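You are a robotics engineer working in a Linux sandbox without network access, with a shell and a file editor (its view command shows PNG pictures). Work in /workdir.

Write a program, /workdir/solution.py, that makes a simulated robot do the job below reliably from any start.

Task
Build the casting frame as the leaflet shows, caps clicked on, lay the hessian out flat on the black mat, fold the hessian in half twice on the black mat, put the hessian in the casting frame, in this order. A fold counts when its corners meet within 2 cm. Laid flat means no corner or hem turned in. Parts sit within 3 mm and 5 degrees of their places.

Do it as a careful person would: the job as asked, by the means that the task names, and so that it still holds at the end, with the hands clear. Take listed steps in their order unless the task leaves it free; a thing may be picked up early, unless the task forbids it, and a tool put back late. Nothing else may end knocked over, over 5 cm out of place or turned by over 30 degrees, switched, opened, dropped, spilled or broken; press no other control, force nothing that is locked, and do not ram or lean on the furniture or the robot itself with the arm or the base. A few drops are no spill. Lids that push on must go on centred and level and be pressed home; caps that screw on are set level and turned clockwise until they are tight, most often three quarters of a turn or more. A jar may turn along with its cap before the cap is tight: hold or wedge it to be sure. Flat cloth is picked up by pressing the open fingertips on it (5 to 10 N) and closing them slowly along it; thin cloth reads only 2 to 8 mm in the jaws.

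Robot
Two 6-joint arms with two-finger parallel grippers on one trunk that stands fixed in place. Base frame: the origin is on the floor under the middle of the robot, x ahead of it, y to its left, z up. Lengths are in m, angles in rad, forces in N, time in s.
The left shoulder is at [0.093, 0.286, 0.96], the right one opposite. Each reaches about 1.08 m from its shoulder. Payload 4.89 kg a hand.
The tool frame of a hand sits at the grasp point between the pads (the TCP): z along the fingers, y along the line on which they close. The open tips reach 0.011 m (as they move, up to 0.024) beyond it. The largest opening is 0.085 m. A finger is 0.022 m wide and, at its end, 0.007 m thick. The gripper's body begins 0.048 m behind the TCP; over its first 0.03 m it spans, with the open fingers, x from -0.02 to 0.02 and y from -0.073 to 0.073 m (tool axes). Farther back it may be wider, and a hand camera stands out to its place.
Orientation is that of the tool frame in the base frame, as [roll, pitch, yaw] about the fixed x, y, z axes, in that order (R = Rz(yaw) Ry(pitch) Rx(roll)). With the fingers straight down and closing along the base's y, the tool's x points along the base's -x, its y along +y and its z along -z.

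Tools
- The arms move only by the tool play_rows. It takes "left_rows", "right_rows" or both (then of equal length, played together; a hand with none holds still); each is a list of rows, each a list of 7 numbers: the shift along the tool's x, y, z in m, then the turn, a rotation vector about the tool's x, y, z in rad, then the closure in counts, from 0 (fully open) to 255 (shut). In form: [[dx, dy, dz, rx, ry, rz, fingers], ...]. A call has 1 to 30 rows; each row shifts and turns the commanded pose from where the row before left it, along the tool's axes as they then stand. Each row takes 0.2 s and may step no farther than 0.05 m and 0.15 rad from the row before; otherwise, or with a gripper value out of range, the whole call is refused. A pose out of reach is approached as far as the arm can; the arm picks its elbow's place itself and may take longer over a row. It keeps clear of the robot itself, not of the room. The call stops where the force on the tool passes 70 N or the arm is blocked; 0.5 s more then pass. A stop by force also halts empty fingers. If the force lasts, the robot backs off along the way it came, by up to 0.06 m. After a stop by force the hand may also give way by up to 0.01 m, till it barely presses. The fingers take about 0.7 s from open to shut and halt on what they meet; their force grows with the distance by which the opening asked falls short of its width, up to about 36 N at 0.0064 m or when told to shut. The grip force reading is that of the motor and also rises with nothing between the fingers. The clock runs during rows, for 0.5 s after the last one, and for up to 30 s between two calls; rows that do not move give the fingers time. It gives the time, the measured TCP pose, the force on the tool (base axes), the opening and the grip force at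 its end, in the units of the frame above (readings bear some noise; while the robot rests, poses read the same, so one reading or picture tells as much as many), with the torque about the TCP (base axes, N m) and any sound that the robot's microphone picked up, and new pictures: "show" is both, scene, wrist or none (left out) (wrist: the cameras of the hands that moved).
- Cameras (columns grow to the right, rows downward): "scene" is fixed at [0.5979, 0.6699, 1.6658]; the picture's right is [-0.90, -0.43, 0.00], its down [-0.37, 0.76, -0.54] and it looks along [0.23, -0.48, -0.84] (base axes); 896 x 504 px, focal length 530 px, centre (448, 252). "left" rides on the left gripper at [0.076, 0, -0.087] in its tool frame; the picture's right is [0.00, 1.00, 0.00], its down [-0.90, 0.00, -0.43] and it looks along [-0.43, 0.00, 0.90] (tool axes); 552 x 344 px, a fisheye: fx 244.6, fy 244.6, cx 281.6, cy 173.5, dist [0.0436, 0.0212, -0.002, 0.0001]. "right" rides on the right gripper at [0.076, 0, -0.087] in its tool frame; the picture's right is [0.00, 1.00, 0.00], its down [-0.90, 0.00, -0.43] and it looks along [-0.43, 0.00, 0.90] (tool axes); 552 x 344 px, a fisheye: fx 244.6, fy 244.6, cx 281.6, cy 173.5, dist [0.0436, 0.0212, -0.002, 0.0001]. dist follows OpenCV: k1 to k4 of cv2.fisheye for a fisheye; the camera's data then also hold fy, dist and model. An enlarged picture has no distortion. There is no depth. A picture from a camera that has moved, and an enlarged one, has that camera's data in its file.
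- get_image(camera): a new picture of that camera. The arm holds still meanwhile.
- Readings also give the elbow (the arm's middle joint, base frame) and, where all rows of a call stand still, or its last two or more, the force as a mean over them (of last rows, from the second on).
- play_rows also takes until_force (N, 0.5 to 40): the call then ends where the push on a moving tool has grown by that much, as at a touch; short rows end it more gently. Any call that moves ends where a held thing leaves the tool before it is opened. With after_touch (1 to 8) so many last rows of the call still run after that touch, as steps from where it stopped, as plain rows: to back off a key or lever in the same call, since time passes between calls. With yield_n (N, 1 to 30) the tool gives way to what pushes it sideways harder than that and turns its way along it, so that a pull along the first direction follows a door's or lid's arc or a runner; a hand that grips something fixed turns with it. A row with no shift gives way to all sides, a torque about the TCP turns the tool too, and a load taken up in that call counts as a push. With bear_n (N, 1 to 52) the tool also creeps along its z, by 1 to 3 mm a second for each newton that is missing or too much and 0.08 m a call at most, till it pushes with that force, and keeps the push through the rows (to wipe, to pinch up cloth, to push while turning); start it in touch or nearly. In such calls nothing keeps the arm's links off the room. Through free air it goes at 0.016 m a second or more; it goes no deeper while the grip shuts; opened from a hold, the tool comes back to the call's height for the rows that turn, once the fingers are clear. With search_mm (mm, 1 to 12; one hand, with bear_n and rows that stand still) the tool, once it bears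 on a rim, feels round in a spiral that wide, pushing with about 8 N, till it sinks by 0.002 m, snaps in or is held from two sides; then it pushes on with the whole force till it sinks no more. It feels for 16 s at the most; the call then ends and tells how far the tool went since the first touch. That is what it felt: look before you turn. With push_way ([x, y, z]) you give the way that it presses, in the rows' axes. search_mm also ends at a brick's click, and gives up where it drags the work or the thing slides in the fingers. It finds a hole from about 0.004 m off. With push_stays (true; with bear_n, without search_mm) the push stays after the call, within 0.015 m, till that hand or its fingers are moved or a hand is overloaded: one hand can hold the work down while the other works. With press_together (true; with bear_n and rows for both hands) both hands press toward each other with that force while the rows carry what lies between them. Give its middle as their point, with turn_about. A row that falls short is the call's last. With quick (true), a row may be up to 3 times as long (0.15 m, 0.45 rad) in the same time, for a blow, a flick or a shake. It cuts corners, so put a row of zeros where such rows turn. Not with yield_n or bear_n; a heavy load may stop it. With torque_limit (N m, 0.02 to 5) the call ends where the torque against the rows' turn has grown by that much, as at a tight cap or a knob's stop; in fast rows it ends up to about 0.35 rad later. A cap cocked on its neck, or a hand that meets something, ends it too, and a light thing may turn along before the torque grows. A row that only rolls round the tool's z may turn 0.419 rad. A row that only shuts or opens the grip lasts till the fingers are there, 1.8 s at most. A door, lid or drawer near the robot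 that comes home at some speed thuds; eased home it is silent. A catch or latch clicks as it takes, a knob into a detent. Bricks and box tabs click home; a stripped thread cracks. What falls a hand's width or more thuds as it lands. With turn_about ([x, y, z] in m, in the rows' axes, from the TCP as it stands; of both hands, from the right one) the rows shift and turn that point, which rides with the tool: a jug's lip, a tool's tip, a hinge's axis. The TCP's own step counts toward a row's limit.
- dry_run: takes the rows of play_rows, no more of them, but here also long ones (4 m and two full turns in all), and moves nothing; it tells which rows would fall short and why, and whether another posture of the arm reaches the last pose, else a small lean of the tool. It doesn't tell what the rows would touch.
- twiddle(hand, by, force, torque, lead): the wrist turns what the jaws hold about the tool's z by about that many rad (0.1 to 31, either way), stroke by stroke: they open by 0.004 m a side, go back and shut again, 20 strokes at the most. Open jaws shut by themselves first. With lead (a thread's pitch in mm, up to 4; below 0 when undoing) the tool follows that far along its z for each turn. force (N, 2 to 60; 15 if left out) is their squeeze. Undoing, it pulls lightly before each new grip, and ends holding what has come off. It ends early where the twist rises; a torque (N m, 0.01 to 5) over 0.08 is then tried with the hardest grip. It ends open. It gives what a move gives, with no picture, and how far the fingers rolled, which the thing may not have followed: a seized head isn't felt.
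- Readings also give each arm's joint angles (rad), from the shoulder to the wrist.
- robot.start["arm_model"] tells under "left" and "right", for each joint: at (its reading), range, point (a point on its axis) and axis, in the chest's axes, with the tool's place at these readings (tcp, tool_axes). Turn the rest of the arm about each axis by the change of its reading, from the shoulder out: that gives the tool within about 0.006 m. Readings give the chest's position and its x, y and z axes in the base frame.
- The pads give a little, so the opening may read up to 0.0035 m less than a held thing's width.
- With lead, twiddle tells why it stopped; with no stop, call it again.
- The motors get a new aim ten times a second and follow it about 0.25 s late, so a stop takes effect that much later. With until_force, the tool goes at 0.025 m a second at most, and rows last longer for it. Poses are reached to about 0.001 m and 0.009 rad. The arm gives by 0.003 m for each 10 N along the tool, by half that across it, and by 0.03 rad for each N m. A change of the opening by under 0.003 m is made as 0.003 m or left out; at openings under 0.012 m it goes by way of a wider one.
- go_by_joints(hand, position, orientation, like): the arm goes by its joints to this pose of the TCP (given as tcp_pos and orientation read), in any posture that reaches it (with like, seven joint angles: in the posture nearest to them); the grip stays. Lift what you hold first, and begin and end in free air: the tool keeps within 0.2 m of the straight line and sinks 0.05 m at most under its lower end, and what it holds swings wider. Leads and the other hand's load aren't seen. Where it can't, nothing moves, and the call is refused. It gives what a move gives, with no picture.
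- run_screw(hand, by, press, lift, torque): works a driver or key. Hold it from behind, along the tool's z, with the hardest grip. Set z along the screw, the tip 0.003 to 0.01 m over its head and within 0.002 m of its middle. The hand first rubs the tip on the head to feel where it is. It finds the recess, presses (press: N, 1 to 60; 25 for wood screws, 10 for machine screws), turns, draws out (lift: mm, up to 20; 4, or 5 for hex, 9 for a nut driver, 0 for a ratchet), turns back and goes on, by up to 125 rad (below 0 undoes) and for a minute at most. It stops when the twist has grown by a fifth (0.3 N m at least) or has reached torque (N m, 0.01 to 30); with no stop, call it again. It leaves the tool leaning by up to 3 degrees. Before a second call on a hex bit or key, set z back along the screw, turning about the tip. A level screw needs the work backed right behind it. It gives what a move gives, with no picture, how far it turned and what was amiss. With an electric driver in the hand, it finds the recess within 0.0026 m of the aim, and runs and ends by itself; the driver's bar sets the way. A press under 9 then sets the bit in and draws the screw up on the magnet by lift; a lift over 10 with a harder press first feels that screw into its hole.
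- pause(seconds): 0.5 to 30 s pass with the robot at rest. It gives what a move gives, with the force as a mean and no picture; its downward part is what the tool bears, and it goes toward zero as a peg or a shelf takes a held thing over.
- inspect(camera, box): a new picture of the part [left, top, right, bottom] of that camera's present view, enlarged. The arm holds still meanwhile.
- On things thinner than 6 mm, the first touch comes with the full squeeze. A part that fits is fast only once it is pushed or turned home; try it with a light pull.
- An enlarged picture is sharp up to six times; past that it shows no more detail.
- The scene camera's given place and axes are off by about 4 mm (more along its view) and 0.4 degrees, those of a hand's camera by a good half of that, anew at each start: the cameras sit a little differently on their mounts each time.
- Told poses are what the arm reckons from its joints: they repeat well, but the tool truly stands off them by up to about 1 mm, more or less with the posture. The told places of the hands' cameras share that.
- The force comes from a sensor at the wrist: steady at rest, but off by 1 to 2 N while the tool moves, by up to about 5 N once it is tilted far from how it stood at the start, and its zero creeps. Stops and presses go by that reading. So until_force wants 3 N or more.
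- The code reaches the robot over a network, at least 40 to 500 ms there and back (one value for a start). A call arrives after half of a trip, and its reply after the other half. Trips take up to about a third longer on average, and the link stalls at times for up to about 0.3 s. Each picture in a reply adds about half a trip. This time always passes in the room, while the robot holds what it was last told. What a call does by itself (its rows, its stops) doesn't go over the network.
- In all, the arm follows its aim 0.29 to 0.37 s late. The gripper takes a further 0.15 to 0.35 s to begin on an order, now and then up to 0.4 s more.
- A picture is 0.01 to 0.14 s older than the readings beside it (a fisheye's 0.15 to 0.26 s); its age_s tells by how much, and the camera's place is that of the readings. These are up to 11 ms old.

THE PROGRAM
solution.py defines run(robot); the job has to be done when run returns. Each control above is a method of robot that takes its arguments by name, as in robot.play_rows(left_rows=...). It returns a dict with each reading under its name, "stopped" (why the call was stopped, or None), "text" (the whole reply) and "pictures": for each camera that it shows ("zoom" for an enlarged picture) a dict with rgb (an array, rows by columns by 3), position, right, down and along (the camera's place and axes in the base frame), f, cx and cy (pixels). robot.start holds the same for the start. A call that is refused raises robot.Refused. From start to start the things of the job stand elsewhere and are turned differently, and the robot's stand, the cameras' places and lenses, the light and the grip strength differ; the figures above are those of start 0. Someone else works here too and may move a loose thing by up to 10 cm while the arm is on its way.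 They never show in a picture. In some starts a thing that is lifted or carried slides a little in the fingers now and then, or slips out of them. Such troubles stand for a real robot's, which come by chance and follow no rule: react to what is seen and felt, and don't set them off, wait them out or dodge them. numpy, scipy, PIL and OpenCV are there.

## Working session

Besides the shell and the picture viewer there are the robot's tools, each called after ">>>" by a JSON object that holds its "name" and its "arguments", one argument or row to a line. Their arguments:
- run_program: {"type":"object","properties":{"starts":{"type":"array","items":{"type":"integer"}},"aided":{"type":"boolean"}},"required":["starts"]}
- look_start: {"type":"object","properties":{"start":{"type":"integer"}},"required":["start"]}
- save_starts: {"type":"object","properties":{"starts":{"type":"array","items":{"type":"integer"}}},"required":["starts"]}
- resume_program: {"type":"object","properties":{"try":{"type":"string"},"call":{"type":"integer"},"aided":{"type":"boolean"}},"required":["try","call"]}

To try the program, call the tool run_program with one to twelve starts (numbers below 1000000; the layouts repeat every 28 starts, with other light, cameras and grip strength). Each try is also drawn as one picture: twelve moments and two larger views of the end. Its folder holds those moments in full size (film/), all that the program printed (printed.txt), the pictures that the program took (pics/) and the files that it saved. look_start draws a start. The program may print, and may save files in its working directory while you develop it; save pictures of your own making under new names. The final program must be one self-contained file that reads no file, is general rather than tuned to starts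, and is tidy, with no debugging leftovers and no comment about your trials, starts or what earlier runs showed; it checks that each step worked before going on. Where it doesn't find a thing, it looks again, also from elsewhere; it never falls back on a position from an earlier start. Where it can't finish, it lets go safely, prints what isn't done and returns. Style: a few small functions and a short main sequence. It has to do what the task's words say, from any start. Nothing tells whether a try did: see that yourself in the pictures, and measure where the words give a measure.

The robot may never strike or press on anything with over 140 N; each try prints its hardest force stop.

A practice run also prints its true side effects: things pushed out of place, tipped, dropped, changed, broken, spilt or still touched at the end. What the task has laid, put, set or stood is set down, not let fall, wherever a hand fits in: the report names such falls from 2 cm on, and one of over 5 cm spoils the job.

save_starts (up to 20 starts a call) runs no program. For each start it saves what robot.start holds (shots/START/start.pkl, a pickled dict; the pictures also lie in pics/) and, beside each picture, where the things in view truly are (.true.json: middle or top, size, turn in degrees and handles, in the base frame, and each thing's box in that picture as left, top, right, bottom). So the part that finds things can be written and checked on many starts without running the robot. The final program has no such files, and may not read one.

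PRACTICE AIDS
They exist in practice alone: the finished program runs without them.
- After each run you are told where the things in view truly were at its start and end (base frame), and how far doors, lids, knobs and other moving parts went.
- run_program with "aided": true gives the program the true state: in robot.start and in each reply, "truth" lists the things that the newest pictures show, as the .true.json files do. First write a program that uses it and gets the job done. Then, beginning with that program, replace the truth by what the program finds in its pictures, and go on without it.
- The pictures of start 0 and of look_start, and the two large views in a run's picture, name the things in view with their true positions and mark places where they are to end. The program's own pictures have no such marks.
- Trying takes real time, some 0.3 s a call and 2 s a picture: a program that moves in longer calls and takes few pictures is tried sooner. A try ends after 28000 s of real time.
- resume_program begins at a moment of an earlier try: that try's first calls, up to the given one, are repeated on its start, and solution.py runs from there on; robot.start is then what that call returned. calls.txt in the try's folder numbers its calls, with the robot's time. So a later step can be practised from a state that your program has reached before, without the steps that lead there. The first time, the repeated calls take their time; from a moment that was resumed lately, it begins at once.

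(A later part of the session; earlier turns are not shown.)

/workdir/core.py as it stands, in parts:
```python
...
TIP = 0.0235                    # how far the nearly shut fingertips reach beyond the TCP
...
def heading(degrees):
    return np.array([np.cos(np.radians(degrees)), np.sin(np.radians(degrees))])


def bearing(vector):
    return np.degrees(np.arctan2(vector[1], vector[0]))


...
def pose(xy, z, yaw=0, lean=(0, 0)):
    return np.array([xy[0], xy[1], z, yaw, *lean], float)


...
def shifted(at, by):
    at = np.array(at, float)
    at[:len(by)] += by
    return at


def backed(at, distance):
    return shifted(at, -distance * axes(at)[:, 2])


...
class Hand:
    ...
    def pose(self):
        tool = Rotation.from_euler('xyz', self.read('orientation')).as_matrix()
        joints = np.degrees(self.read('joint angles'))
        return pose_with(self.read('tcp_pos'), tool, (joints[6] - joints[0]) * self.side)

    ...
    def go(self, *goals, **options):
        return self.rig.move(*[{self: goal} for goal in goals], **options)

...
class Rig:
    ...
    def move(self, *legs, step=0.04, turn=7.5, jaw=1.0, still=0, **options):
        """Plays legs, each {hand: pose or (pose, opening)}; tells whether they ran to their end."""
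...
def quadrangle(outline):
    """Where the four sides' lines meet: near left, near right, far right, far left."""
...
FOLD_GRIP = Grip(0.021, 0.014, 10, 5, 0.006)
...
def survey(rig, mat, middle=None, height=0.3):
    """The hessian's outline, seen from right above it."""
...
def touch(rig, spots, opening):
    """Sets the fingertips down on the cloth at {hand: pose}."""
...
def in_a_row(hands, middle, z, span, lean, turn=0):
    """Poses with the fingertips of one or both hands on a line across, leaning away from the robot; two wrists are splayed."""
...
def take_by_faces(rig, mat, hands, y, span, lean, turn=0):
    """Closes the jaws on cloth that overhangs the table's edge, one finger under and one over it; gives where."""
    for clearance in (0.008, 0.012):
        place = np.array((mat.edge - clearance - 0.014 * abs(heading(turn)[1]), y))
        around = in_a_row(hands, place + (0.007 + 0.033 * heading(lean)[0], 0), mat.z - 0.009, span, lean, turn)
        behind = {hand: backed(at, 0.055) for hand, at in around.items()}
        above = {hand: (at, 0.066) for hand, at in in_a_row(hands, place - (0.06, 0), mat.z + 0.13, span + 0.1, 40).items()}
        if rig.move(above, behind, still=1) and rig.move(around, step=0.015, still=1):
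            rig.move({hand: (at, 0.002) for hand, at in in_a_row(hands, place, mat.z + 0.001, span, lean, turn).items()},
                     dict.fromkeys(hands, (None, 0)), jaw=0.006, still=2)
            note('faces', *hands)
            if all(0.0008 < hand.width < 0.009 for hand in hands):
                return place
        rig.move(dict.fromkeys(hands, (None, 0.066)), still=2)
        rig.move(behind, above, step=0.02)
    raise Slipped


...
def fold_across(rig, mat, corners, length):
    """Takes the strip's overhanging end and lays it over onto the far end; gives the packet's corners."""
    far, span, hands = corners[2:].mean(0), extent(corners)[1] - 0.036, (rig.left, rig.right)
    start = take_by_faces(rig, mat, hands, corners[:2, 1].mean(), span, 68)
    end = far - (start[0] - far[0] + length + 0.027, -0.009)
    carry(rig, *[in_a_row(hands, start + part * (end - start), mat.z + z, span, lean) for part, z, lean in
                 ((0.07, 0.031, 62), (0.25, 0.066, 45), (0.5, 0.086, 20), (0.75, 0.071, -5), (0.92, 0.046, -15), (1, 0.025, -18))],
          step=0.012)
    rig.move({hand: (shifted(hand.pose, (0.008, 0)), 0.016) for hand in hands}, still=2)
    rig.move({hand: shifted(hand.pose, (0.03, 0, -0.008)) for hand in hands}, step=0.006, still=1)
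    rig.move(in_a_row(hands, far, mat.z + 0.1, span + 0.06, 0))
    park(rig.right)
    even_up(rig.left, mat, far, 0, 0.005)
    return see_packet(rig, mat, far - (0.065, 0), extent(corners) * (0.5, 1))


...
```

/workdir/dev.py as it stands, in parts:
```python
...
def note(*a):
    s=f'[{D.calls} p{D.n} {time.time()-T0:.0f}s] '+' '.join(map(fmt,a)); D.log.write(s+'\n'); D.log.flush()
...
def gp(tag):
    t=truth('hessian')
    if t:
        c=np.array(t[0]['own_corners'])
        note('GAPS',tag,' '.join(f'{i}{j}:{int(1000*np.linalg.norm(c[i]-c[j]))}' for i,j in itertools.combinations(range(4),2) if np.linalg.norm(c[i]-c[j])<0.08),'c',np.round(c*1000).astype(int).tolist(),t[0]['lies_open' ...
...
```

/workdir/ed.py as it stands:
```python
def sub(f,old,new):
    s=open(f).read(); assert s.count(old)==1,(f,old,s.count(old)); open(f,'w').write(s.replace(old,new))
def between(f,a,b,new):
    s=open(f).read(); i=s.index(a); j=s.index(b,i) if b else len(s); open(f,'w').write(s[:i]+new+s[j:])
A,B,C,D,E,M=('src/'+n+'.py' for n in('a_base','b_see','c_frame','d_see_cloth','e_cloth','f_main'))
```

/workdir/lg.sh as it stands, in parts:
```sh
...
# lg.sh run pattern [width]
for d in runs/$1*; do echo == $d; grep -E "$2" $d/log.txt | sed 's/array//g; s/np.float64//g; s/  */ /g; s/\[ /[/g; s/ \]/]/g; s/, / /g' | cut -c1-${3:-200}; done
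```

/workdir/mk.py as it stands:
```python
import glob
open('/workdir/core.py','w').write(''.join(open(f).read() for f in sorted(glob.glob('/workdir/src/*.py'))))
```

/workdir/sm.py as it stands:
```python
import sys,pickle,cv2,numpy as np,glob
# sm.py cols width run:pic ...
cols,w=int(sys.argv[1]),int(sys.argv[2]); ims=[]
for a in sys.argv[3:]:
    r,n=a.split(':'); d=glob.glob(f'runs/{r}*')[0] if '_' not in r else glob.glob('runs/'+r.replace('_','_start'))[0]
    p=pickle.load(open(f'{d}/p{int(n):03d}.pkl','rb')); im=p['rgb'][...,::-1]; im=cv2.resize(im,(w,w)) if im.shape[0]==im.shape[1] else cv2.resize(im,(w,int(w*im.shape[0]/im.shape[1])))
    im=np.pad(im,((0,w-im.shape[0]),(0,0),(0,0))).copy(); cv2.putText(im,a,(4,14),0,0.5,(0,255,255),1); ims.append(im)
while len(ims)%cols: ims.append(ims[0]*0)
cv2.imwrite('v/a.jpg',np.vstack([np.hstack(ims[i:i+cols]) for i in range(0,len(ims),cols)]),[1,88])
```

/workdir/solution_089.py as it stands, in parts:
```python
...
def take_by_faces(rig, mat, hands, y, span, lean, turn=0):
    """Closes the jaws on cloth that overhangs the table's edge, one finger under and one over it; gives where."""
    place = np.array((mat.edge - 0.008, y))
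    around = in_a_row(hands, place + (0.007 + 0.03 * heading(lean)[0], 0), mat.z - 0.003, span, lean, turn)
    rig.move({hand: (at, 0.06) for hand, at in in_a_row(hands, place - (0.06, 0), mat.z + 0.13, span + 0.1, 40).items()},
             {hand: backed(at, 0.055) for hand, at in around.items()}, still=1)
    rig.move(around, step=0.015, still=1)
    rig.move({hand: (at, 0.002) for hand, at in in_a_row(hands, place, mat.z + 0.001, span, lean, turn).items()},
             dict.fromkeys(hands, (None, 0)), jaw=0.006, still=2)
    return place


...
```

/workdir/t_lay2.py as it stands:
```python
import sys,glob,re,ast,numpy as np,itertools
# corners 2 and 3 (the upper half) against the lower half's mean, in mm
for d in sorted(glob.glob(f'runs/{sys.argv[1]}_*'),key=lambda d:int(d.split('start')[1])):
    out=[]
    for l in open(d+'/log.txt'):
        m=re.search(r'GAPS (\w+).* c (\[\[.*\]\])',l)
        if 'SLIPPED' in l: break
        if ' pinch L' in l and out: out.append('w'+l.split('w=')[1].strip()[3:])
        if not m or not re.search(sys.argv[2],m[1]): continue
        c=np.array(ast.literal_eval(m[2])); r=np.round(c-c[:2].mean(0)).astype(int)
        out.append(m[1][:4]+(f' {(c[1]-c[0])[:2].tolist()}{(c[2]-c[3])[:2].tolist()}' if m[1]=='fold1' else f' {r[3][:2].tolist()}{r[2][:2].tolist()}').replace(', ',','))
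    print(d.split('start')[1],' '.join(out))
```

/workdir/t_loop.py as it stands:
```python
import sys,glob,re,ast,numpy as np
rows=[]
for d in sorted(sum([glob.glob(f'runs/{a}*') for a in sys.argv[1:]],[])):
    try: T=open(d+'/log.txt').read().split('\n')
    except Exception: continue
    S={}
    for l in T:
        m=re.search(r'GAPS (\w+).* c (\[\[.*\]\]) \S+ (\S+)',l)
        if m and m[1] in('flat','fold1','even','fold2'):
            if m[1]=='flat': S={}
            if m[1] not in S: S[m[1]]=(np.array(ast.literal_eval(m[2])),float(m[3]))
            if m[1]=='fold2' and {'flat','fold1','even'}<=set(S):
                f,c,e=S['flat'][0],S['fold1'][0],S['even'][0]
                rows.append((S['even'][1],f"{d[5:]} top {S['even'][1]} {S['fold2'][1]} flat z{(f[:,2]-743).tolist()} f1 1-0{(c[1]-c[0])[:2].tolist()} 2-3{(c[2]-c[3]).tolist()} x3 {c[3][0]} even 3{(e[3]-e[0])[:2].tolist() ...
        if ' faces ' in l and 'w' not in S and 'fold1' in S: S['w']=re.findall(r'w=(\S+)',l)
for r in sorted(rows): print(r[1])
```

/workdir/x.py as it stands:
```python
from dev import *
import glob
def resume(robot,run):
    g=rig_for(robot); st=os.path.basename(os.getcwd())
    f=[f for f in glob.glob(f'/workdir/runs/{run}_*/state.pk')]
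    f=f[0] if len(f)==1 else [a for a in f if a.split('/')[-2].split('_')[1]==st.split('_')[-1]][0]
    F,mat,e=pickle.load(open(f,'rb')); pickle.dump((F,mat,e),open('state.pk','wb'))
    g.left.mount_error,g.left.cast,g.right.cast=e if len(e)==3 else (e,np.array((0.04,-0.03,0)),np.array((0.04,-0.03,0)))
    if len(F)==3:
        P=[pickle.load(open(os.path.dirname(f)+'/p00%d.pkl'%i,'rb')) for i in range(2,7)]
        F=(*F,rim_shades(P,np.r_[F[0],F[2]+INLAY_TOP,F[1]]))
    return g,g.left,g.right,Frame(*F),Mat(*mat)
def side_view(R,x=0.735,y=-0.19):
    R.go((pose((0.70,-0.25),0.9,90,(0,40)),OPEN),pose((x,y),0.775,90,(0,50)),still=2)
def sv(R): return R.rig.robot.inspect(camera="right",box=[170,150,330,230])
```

```bash
cd /workdir; python3 t_st.py 100 | cut -c1-300; python3 t_lay2.py 100 'fold2|pinched|released|gripped|frame' | cut -c1-220; python3 t_loop.py 100_
```

```text
106 lay(35) flat(100,z2,d-3) f1(2,10) x2 even[17:12,4,10] fold[16:10,6,10] pinc[16:11,6,9] drag[23:-16,-2,8] rele[29:-22,-3,8] x-7 even[29:-22,-3,8] grip[41:-16,3,24] hang[57:38,5,10] down[45:24,5,24] fram[14:-2,0,9]
111 lay(35) flat(100,z1,d-3) f1(2,5) x-5 even[14:-2,6,10] fold[15:-2,6,10] pinc[14:1,6,10] drag[15:-6,2,10] rele[15:-8,2,10] x-7 even[15:-8,2,10] grip[14:-6,2,9] hang[23:18,2,6] down[15:6,4,10] fram[9:2,2,8]
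112 lay(35) flat(100,z4,d-4) f1(2,4) x4 even[16:10,4,8] fold[15:9,4,8] pinc[17:12,4,7] drag[18:-6,0,16] rele[19:-8,0,15] x-4 even[19:-8,0,15] grip[18:-4,0,14] hang[25:21,-2,2] down[30:23,4,14] fram[12:3,2,8]
113 lay(35) flat(100,z1,d-1) f1(2,3) x-4 even[13:0,5,8] fold[13:0,5,8] pinc[13:2,6,7] drag[19:-9,1,12] rele[18:-10,1,11] x1 even[18:-10,1,11] grip[18:-6,1,13] hang[61:42,4,4] down[29:14,4,15] fram[11:2,2,8]
114 lay(35) flat(100,z1,d-4) f1(2,5) x4 even[32:26,6,6] fold[32:24,8,6] SLIP@138/p19 lay(28) lay(46) lay(39) lay(77) lay(89) lay(99) flat(100,z9,d2) f1(5,14) SLIP@423/p51 lay(47) lay(37) lay(53) lay(99) flat(100,z8,d-5) f1(4,9) x1 even[23:-8,14,7] fold[21:-8,13,7] SLIP@629/p73
115 lay(35) flat(100,z2,d-3) f1(2,6) x-5 even[13:-2,3,9] x-2 even[12:0,4,8] fold[11:0,4,8] pinc[13:6,2,8] drag[11:0,-2,9] rele[11:0,-1,9] x-6 even[11:0,-1,9] grip[9:-1,-2,6] hang[22:16,-3,-1] down[16:10,2,5] fram[17:9,0,10]
116 lay(35) flat(100,z5,d-1) f1(2,7) x-4 even[18:-4,8,9] fold[19:-4,9,9] pinc[43:-16,18,8] drag[49:-22,-18,10] rele[47:-22,-16,2] x2 even[47:-22,-16,2] SLIP@126/p22 lay(28) lay(19) lay(28) lay(40) lay(52) lay(55) lay(48) lay(56) flat(99,z11,d6) SLIP@398/p51 lay(26) lay(61) lay(71) lay(57) lay(53) fl
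117 lay(35) flat(100,z2,d-6) f1(1,5) x2 even[21:16,-1,8] fold[20:16,-1,8] pinc[20:16,0,7] drag[16:-8,3,12] rele[23:-16,0,12] x-1 even[23:-16,0,12] SLIP@135/p22 lay(25) lay(24) lay(21) lay(34) lay(42) lay(63) lay(71) flat(100,z11,d1) f1(9,63) x4 even[110:-30,-18,2] SLIP@368/p50 lay(28) SLIP@389/p53 l
118 lay(35) flat(100,z1,d-5) f1(3,6) x-3 even[20:-6,9,10] fold[20:-6,9,10] SLIP@132/p19 lay(28) lay(63) lay(99) SLIP@221/p28 lay(39) SLIP@249/p30 lay(31) lay(50) lay(69) flat(99,z11,d1) f1(15,19) x-3 even[22:-6,8,8] fold[21:-7,8,8] pinc[24:-9,8,8] drag[51:-20,-14,12] rele[49:-20,-15,0] x0 even[49:-2
119 lay(35) flat(100,z7,d-4) f1(2,4) x-7 even[17:-6,6,10] x-3 even[14:-4,5,9] fold[14:-4,5,9] pinc[35:-13,14,6] drag[46:-19,-17,5] rele[45:-19,-16,1] x-2 even[45:-19,-16,1] SLIP@132/p23 lay(28) lay(30) lay(67) SLIP@225/p32 lay(64) lay(94) SLIP@289/p38 lay(89) lay(98) lay(98) SLIP@396/p49 lay(60) lay
106 fold [12,6][8,6] w06 pinc [14,6][8,6] rele [-18,2][-25,-8] grip [-14,9][-19,-3] fram [0,6][-4,-6]
111 fold [0,6][-2,6] w049 pinc [2,6][0,6] rele [-7,4][-8,2] grip [-6,4][-7,2] fram [2,4][2,2]
112 fold [12,5][6,3] w061 pinc [16,4][8,3] rele [-8,3][-8,-3] grip [-4,4][-4,-3] fram [2,5][4,-1]
113 fold [2,4][-3,6] w048 pinc [4,4][-1,7] rele [-9,4][-12,-2] grip [-5,4][-8,-2] fram [2,4][0,-2]
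114 fold [30,6][18,10] w023 w026 w023
115 fold [2,4][-2,4] w03 w042 pinc [6,2][5,2] rele [0,0][0,-2] grip [-1,-2][-1,-2] fram [8,0][10,1]
116 fold [0,8][-8,10] w039 pinc [0,8][-32,26] rele [-12,1][-32,-33]
117 fold [18,0][14,-2] w053 pinc [18,1][14,-2] rele [-14,4][-18,-2]
118 fold [-1,8][-11,10] w031 w031 w031
119 fold [-2,5][-6,5] w04 pinc [0,6][-26,23] rele [-8,0][-30,-32]
100_start111 top 0.758 0.757 flat z[0,0,0,0] f1 1-0[-1,-1] 2-3[1,-1,-5] x3 571 even 3[0,5] 2[-3,7] w['0.0032','0.0028']
100_start113 top 0.759 0.758 flat z[0,0,0,0] f1 1-0[0,-1] 2-3[1,1,-3] x3 570 even 3[3,3] 2[-4,7] w['0.0027','0.0027']
100_start116 top 0.759 0.758 flat z[0,0,4,0] f1 1-0[1,-2] 2-3[5,-1,-5] x3 572 even 3[1,7] 2[-9,10] w['0.0027','0.0027']
100_start118 top 0.759 0.758 flat z[0,0,0,0] f1 1-0[2,-2] 2-3[5,-1,-4] x3 570 even 3[0,7] 2[-12,11] w['0.0028','0.0028']
100_start119 top 0.759 0.758 flat z[0,0,6,0] f1 1-0[0,-1] 2-3[3,1,-2] x3 572 even 3[-2,4] 2[-10,7] w['0.0029','0.0023']
100_start114 top 0.76 0.758 flat z[4,0,7,0] f1 1-0[-4,2] 2-3[-3,3,1] x3 846 even 3[14,-15] 2[2,-13] w['0.0026','0.0026']
100_start114 top 0.76 0.759 flat z[0,0,0,0] f1 1-0[1,-1] 2-3[4,-1,-2] x3 572 even 3[31,5] 2[21,8] w['0.0023','0.0314']
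100_start118 top 0.762 0.761 flat z[0,9,7,10] f1 1-0[252,-5] 2-3[251,-7,7] x3 571 even 3[3,3] 2[-4,-2] w['0.0028','0.0028']
100_start106 top 0.764 0.762 flat z[0,0,1,0] f1 1-0[-1,-1] 2-3[6,-1,-8] x3 572 even 3[15,3] 2[9,5] w['0.0032','0.0315']
100_start117 top 0.764 0.76 flat z[0,0,0,1] f1 1-0[0,-1] 2-3[4,-2,-3] x3 570 even 3[20,-1] 2[12,-1] w['0.0027','0.0024']
100_start116 top 0.768 0.765 flat z[14,2,3,4] f1 1-0[-12,13] 2-3[-14,0,11] x3 583 even 3[-19,21] 2[10,5] w['0.0027','0.0027']
100_start112 top 0.769 0.764 flat z[0,0,3,0] f1 1-0[-1,1] 2-3[4,0,0] x3 573 even 3[14,3] 2[6,4] w['0.0325','0.0312']
100_start115 top 0.773 0.766 flat z[0,0,1,0] f1 1-0[0,-2] 2-3[4,2,-4] x3 572 even 3[1,1] 2[-6,5] w['0.0023','0.0023']
```

```bash
cd /workdir; for s in 114 116 117 118 119; do echo == $s; sed -n '/GAPS fold1/,/SLIPPED/p' runs/100_start$s/log.txt | sed '/SLIPPED/q' | grep -E 'pinch L|released|faces|excess|\*|SLIPP' | cut -c1-200; done; echo; grep -h -A1 '\*' runs/100_start{106,112}/log.txt | cut -c1-220
```

```text
== 114
[87 p14 344s] faces L[0.5635 0.0229 0.7532][-97.6  67.2 -15.4] F[2.7, 2.0, 4.2] T[-0.34, 0.1, -0.29] w=0.0023 R[ 0.5746 -0.0822  0.7353][98.3 65.9 15.8] F[31.6, -1.0, -51.2] T[0.34, 0.28, 0.34] w=0.03
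[92 p14 367s] faces L[0.5584 0.0233 0.7523][-98.   66.4 -15.3] F[1.7, 2.4, 1.0] T[-0.37, 0.18, -0.37] w=0.0023 R[ 0.5584 -0.0813  0.7527][97.9 66.9 14.9] F[2.4, -0.7, 0.8] T[0.01, 0.24, 0.15] w=0.0023
[101 p15 412s] excess 0.0041
[108 p16 429s]    * {'stopped': 'stopped in row 2 (left hand): the held thing left the tool; the commanded pose is now the measured one'}
[117 p17 456s] pinch L[ 0.7287 -0.0329  0.7696][-92.1   9.9  -0.3] F[-0.9, 0.3, 0.5] T[-0.1, -0.04, -0.01] w=0.0023
[127 p18 490s] pinch L[ 0.7426 -0.0324  0.7712][-89.1  10.    0.3] F[-1.7, -0.1, 1.4] T[-0.05, -0.04, 0.0] w=0.0026
[137 p19 526s] pinch L[ 0.7566 -0.0299  0.7757][-85.8  10.1   0.7] F[-0.7, -0.8, 4.1] T[-0.09, -0.08, -0.05] w=0.0023
[138 p19 533s] SLIPPED   File "/workdir/core.py", line 1391, in fold_into_frame    return put_in_frame(rig, mat, slide_to_edge(rig, mat, packet), frame)                                  ~~~~~~~~~~~~~^
== 116
[86 p14 336s] faces L[0.5609 0.0197 0.7525][-98.   66.7 -15.3] F[-0.4, 1.5, 1.0] T[0.0, -0.13, -0.21] w=0.0027 R[ 0.5602 -0.0863  0.7524][98.  66.8 15.3] F[0.2, -0.7, 0.8] T[-0.02, -0.08, 0.06] w=0.00
[95 p15 386s] excess -0.0041
[111 p17 429s] pinch L[ 0.7245 -0.0384  0.7735][-91.1   9.6  -0.2] F[-0.1, 0.4, 1.1] T[-0.07, 0.03, -0.05] w=0.0039
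[119 p20 460s] GAPS released 01:2 02:45 03:13 12:46 13:15 23:40 c [[576, -66, 731], [578, -66, 731], [545, -99, 728], [565, -65, 739]] 0.2800 0.7610
[122 p21 467s] excess 0.0024
[126 p22 473s] SLIPPED  File "/workdir/core.py", line 1391, in fold_into_frame    return put_in_frame(rig, mat, slide_to_edge(rig, mat, packet), frame)                                  ~~~~~~~~~~~~~^^
== 117
[86 p14 332s] faces L[0.561  0.0194 0.7529][-97.8  66.8 -15. ] F[1.3, -0.3, -0.5] T[0.02, -0.32, 0.17] w=0.0027 R[ 0.5609 -0.0846  0.7515][98.  67.1 15.3] F[2.0, -1.8, -0.6] T[0.24, 0.03, 0.26] w=0.00
[94 p15 373s] excess 0.0018
[101 p16 392s]    * {'stopped': 'stopped in row 2 (left hand): the held thing left the tool; the commanded pose is now the measured one'}
[110 p17 431s] pinch L[ 0.7301 -0.0356  0.7766][-90.   10.1   0. ] F[-2.1, -1.2, 4.1] T[0.17, -0.12, 0.01] w=0.0053
[118 p20 466s] GAPS released 01:1 02:22 03:17 12:22 13:18 23:7 c [[569, -82, 712], [570, -83, 712], [552, -85, 726], [556, -79, 723]] 0.2500 0.7600
[121 p21 473s] excess -0.0011
[128 p22 497s] faces L[ 0.5591 -0.1428  0.7443][-85.7  85.    6.4] F[2.5, 0.7, -4.1] T[0.09, -0.48, 0.09] w=0.0139
[133 p22 523s] faces L[ 0.5557 -0.1421  0.7454][-85.6  84.8   6.4] F[2.4, 0.4, -3.8] T[0.11, -0.44, 0.12] w=0.0112
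[135 p22 534s] SLIPPED ile "/workdir/core.py", line 1391, in fold_into_frame    return put_in_frame(rig, mat, slide_to_edge(rig, mat, packet), frame)  File "/workdir/core.py", line 1358, in put_in_fra
== 118
[86 p14 312s] faces L[0.561  0.0187 0.7527][-98.2  66.7 -15.4] F[0.7, -1.5, -0.9] T[0.07, -0.23, 0.11] w=0.0028 R[ 0.5629 -0.0857  0.7534][97.8 67.1 15.6] F[-2.5, 1.4, 3.3] T[-0.03, -0.18, -0.27] w=0.
[95 p15 356s] excess -0.0032
[111 p17 400s] pinch L[ 0.7264 -0.037   0.7756][-90.8  10.2  -0.3] F[-0.6, -0.1, -1.0] T[0.01, -0.1, -0.03] w=0.0031
[121 p18 439s] pinch L[ 0.7303 -0.0355  0.7756][-88.8  10.3   0.4] F[1.7, 1.2, 3.9] T[0.02, -0.05, 0.0] w=0.0031
[131 p19 478s] pinch L[ 0.7349 -0.035   0.7737][-84.2   9.8   1.2] F[-0.5, 0.1, -0.3] T[0.01, -0.04, -0.01] w=0.0031
[132 p19 483s] SLIPPED   File "/workdir/core.py", line 1391, in fold_into_frame    return put_in_frame(rig, mat, slide_to_edge(rig, mat, packet), frame)                                  ~~~~~~~~~~~~~^
== 119
[86 p14 333s] faces L[0.5601 0.0179 0.7524][-98.   67.  -15.3] F[-2.4, 0.3, 4.3] T[0.07, 0.43, 0.01] w=0.0029 R[ 0.5617 -0.0858  0.7529][97.9 67.1 15.2] F[4.3, 0.3, 2.0] T[-0.09, 0.18, 0.12] w=0.0023
[95 p15 378s] excess -0.0073
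[101 p16 393s] excess -0.0032
[117 p18 435s] pinch L[ 0.7279 -0.0371  0.7719][-90.1   9.9   0. ] F[-0.1, 0.0, 1.1] T[0.02, 0.03, -0.02] w=0.004
[125 p21 467s] GAPS released 01:2 02:44 03:9 12:44 13:12 23:41 c [[578, -62, 737], [580, -63, 736], [549, -95, 731], [571, -62, 744]] 0.2800 0.7600
[128 p22 475s] excess -0.0021
[132 p23 481s] SLIPPED  File "/workdir/core.py", line 1391, in fold_into_frame    return put_in_frame(rig, mat, slide_to_edge(rig, mat, packet), frame)                                  ~~~~~~~~~~~~~^^

[107 p16 428s]    * {'stopped': 'stopped in row 2 (left hand): the held thing left the tool; the commanded pose is now the measured one'}
[107 p16 428s] GAPS fold2 01:3 02:14 03:15 12:16 13:16 23:7 c [[836, 27, 744], [837, 24, 743], [844, 31, 756], [849, 32, 751]] 0.2700 0.7620
--
[107 p16 396s]    * {'stopped': 'stopped in row 2 (left hand): the held thing left the tool; the commanded pose is now the measured one'}
[107 p16 396s] GAPS fold2 01:2 02:11 03:14 12:12 13:15 23:8 c [[843, 25, 744], [844, 23, 743], [849, 27, 754], [856, 29, 750]] 0.2800 0.7640
```

```bash
cd /workdir; grep -n -A4 'GAPS fold2' runs/100_start116/log.txt | head -6 | cut -c1-200; python3 - <<'E'
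from ed import *
sub(E,"length + 0.027, -0.009)","length + 0.023, -0.009)")
sub(E,'''        around = in_a_row(hands, place + (0.007 + 0.033 * heading(lean)[0], 0), mat.z - 0.009, span, lean, turn)''',
      '''        around = in_a_row(hands, place + (0.007 + 0.03 * heading(lean)[0], 0), mat.z - 0.003, span, lean, turn)''')
sub(E,"above = {hand: (at, 0.066) for","above = {hand: (at, 0.06) for")
sub(E,"rig.move(dict.fromkeys(hands, (None, 0.066)), still=2)","rig.move(dict.fromkeys(hands, (None, 0.06)), still=2)")
E
python3 mk.py; cat > solution.py <<'E'
import sys; sys.path.insert(0,'/workdir')
from x import *
def run(robot):
    g,L,R,F,mat=resume(robot,'100')
    c=quadrangle(survey(g,mat,np.array((0.775,-0.035)),0.19)); gp('fold2'); note(c)
    fold, inward = c[:2].mean(0), bearing(c[0] - c[1]) - 90
    L.go(pose(fold, mat.z + 0.14, inward - 90))
    side_view(R,0.725,-0.2)
    def s(t): sv(R); note(t,L); gp(t)
    s('before')
    grip=FOLD_GRIP; way, opening = heading(inward), grip.inside + grip.outside
    at = pose(fold + way * (grip.inside - opening / 2), mat.z + 0.001, inward-90, grip.tilt * way)
    touch(g, {L: backed(at, TIP)}, opening); s('touch')
    L.go(shifted(L.pose, grip.draw * way), step=0.002, still=1, bear_n=grip.force); s('drawn')
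    for o in (0.023,0.014,0):
        L.go((shifted(L.pose,way*(L.opening-o)/2),o),jaw=0.003,still=2,bear_n=grip.force); s('closing')
E
```

```text
34:[102 p16 404s] GAPS fold2 01:3 02:15 03:9 12:18 13:12 23:9 c [[841, 22, 744], [843, 19, 743], [834, 30, 755], [842, 29, 750]] 0.2800 0.7580
35-[105 p17 407s] survey [ 0.7731 -0.0377] [([[0.841, 0.022, 0.744], [0.843, 0.019, 0.743], [0.834, 0.03, 0.755], [0.842, 0.029, 0.75]], 0.28, 0.758)]
36-[105 p17 407s] oblong [[ 0.7037  0.029 ] [ 0.7013 -0.104 ] [ 0.8448 -0.1077] [ 0.8448  0.0307]] [0.1423 0.1357] 0.9970 0.0059 0.0002
37-[111 p17 429s] pinch L[ 0.7245 -0.0384  0.7735][-91.1   9.6  -0.2] F[-0.1, 0.4, 1.1] T[-0.07, 0.03, -0.05] w=0.0039
38-[112 p18 430s] GAPS pinched 01:3 02:40 03:10 12:43 13:13 23:35 c [[842, 22, 744], [843, 19, 743], [811, 47, 752], [842, 29, 752]] 0.2500 0.7860
--
```

>>> {"name": "resume_program", "arguments": {
  "try": "100_start116",
  "call": 102,
  "aided": true
}}

```text
start 116: the program ran to its end; ended at 255 s after 17 calls; force stops 0; side effects: scrim is still touched; picture: runs/101_start116/film.png
truly, at the start (base frame, m): long fence middle [0.937, 0.266, 0.759], turned -89.0 degrees; short fence middle [0.994, 0.053, 0.758], turned -89.0 degrees; long fence middle [1.011, 0.34, 0.758], turned -80.0 degrees; short fence middle [1.046, 0.035, 0.758], turned -92.0 degrees; pin cap middle [0.717, 0.454, 0.749], turned 26.0 degrees; pin cap middle [0.734, 0.499, 0.749], turned -10.0 degrees; pin cap middle [0.688, 0.491, 0.749], turned -3.0 degrees; pin cap middle [0.872, 0.452, 0.749], turned 25.0 degrees; hessian middle [0.782, -0.016, 0.759], its own corners [[0.764, 0.093, 0.743], [0.796, -0.004, 0.743], [0.867, -0.114, 0.743], [0.679, -0.031, 0.743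]], 35% lying open; black mat top [0.785, -0.015, 0.742], turned -90.0 degrees; casting frame top [0.77, 0.305, 0.761], turned -90.0 degrees; red peg middle [0.79, -0.26, 0.748], turned -95.0 degrees
truly, at the end (base frame, m): long fence middle [0.937, 0.266, 0.759], turned -89.0 degrees; short fence middle [0.994, 0.053, 0.758], turned -89.0 degrees; long fence middle [1.011, 0.34, 0.758], turned -80.0 degrees; short fence middle [1.046, 0.035, 0.758], turned -92.0 degrees; pin cap middle [0.717, 0.454, 0.749], turned 26.0 degrees; pin cap middle [0.734, 0.499, 0.749], turned -10.0 degrees; pin cap middle [0.688, 0.491, 0.749], turned -3.0 degrees; pin cap middle [0.872, 0.452, 0.749], turned 25.0 degrees; hessian middle [0.777, -0.032, 0.748], its own corners [[0.842, 0.022, 0.744], [0.843, 0.019, 0.743], [0.817, 0.044, 0.753], [0.843, 0.029, 0.752]], 26% lying open; black mat top [0.785, -0.015, 0.742], turned -90.0 degrees; casting frame top [0.77, 0.305, 0.761], turned -90.0 degrees; red peg middle [0.79, -0.26, 0.748], turned -95.0 degrees; yellow peg middle [0.85, -0.26, 0.748], turned -86.0 degrees; blue tin middle [1.03, -0.17, 0.757], turned -90.0 degrees; grey t-shirt middle [0.894, -0.53, 0.742], its own corners (two of the hem, then the upper outer ends) [[0.634, -0.712, 0.742], [0.634, -0.348, 0.743], [1.021, -0.255, 0.743], [1.021, -0.805, 0.743]], the middle of its top edge [1.118, -0.53, 0.742], 100% lying open
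```

```bash
cd /workdir; grep -v survey runs/101_start116/log.txt | cut -c1-200; python3 sm.py 3 600 101_116:2 101_116:3 101_116:4 101_116:5 101_116:6 101_116:7; python3 -c "
import cv2; a=cv2.imread('v/a.jpg'); a=cv2.rotate(a,cv2.ROTATE_180); import numpy as np; cv2.imwrite('v/a.jpg',np.vstack([a[700:1100],a[100:500]]))"
```

```text
[3 p1 430s] GAPS fold2 01:3 02:15 03:9 12:18 13:12 23:9 c [[841, 22, 744], [843, 19, 743], [834, 30, 755], [842, 29, 750]] 0.2800 0.7580
[3 p1 430s] [[ 0.7029  0.029 ] [ 0.7017 -0.104 ] [ 0.8441 -0.1076] [ 0.845   0.0308]]
[6 p2 435s] before L[ 0.7024 -0.0383  0.8823][-90.4   0.1  -0.1] F[0.9, -0.1, 1.0] T[0.03, 0.12, -0.01] w=0.085
[6 p2 435s] GAPS before 01:3 02:15 03:9 12:18 13:12 23:9 c [[841, 22, 744], [843, 19, 743], [834, 30, 755], [842, 29, 750]] 0.2800 0.7580
[9 p3 440s] touch L[ 0.7024 -0.0373  0.7689][-90.4   9.9   0. ] F[0.1, 0.0, 1.9] T[0.01, 0.02, 0.02] w=0.0343
[9 p3 440s] GAPS touch 01:3 02:16 03:9 12:19 13:12 23:10 c [[841, 22, 744], [843, 19, 743], [834, 30, 756], [842, 29, 750]] 0.2800 0.7570
[11 p4 444s] drawn L[ 0.7079 -0.0374  0.7687][-90.4   9.7  -0.1] F[-1.2, 0.1, 3.6] T[-0.03, 0.06, -0.02] w=0.0343
[11 p4 444s] GAPS drawn 01:3 02:15 03:8 12:18 13:11 23:10 c [[841, 22, 744], [843, 19, 743], [834, 29, 756], [842, 29, 749]] 0.2800 0.7580
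[13 p5 450s] closing L[ 0.714  -0.0373  0.7688][-90.8   9.8  -0. ] F[-2.2, -0.5, 4.4] T[0.01, 0.02, 0.01] w=0.0226
[13 p5 450s] GAPS closing 01:3 02:15 03:8 12:18 13:11 23:10 c [[841, 22, 744], [843, 19, 743], [834, 29, 756], [842, 29, 749]] 0.2800 0.7580
[15 p6 456s] closing L[ 0.7179 -0.0377  0.7687][-90.8  10.1   0. ] F[-1.0, -0.2, 3.2] T[-0.01, 0.02, 0.0] w=0.0137
[15 p6 456s] GAPS closing 01:3 02:24 03:9 12:28 13:12 23:19 c [[841, 22, 744], [843, 19, 743], [825, 38, 754], [842, 29, 751]] 0.2600 0.7720
[17 p7 462s] closing L[ 0.7244 -0.0377  0.7697][-90.8  10.1   0. ] F[-3.0, -0.3, 5.7] T[-0.02, 0.05, 0.0] w=0.0051
[17 p7 462s] GAPS closing 01:3 02:34 03:10 12:37 13:13 23:30 c [[842, 22, 744], [843, 19, 743], [817, 44, 753], [843, 29, 752]] 0.2600 0.7780
```

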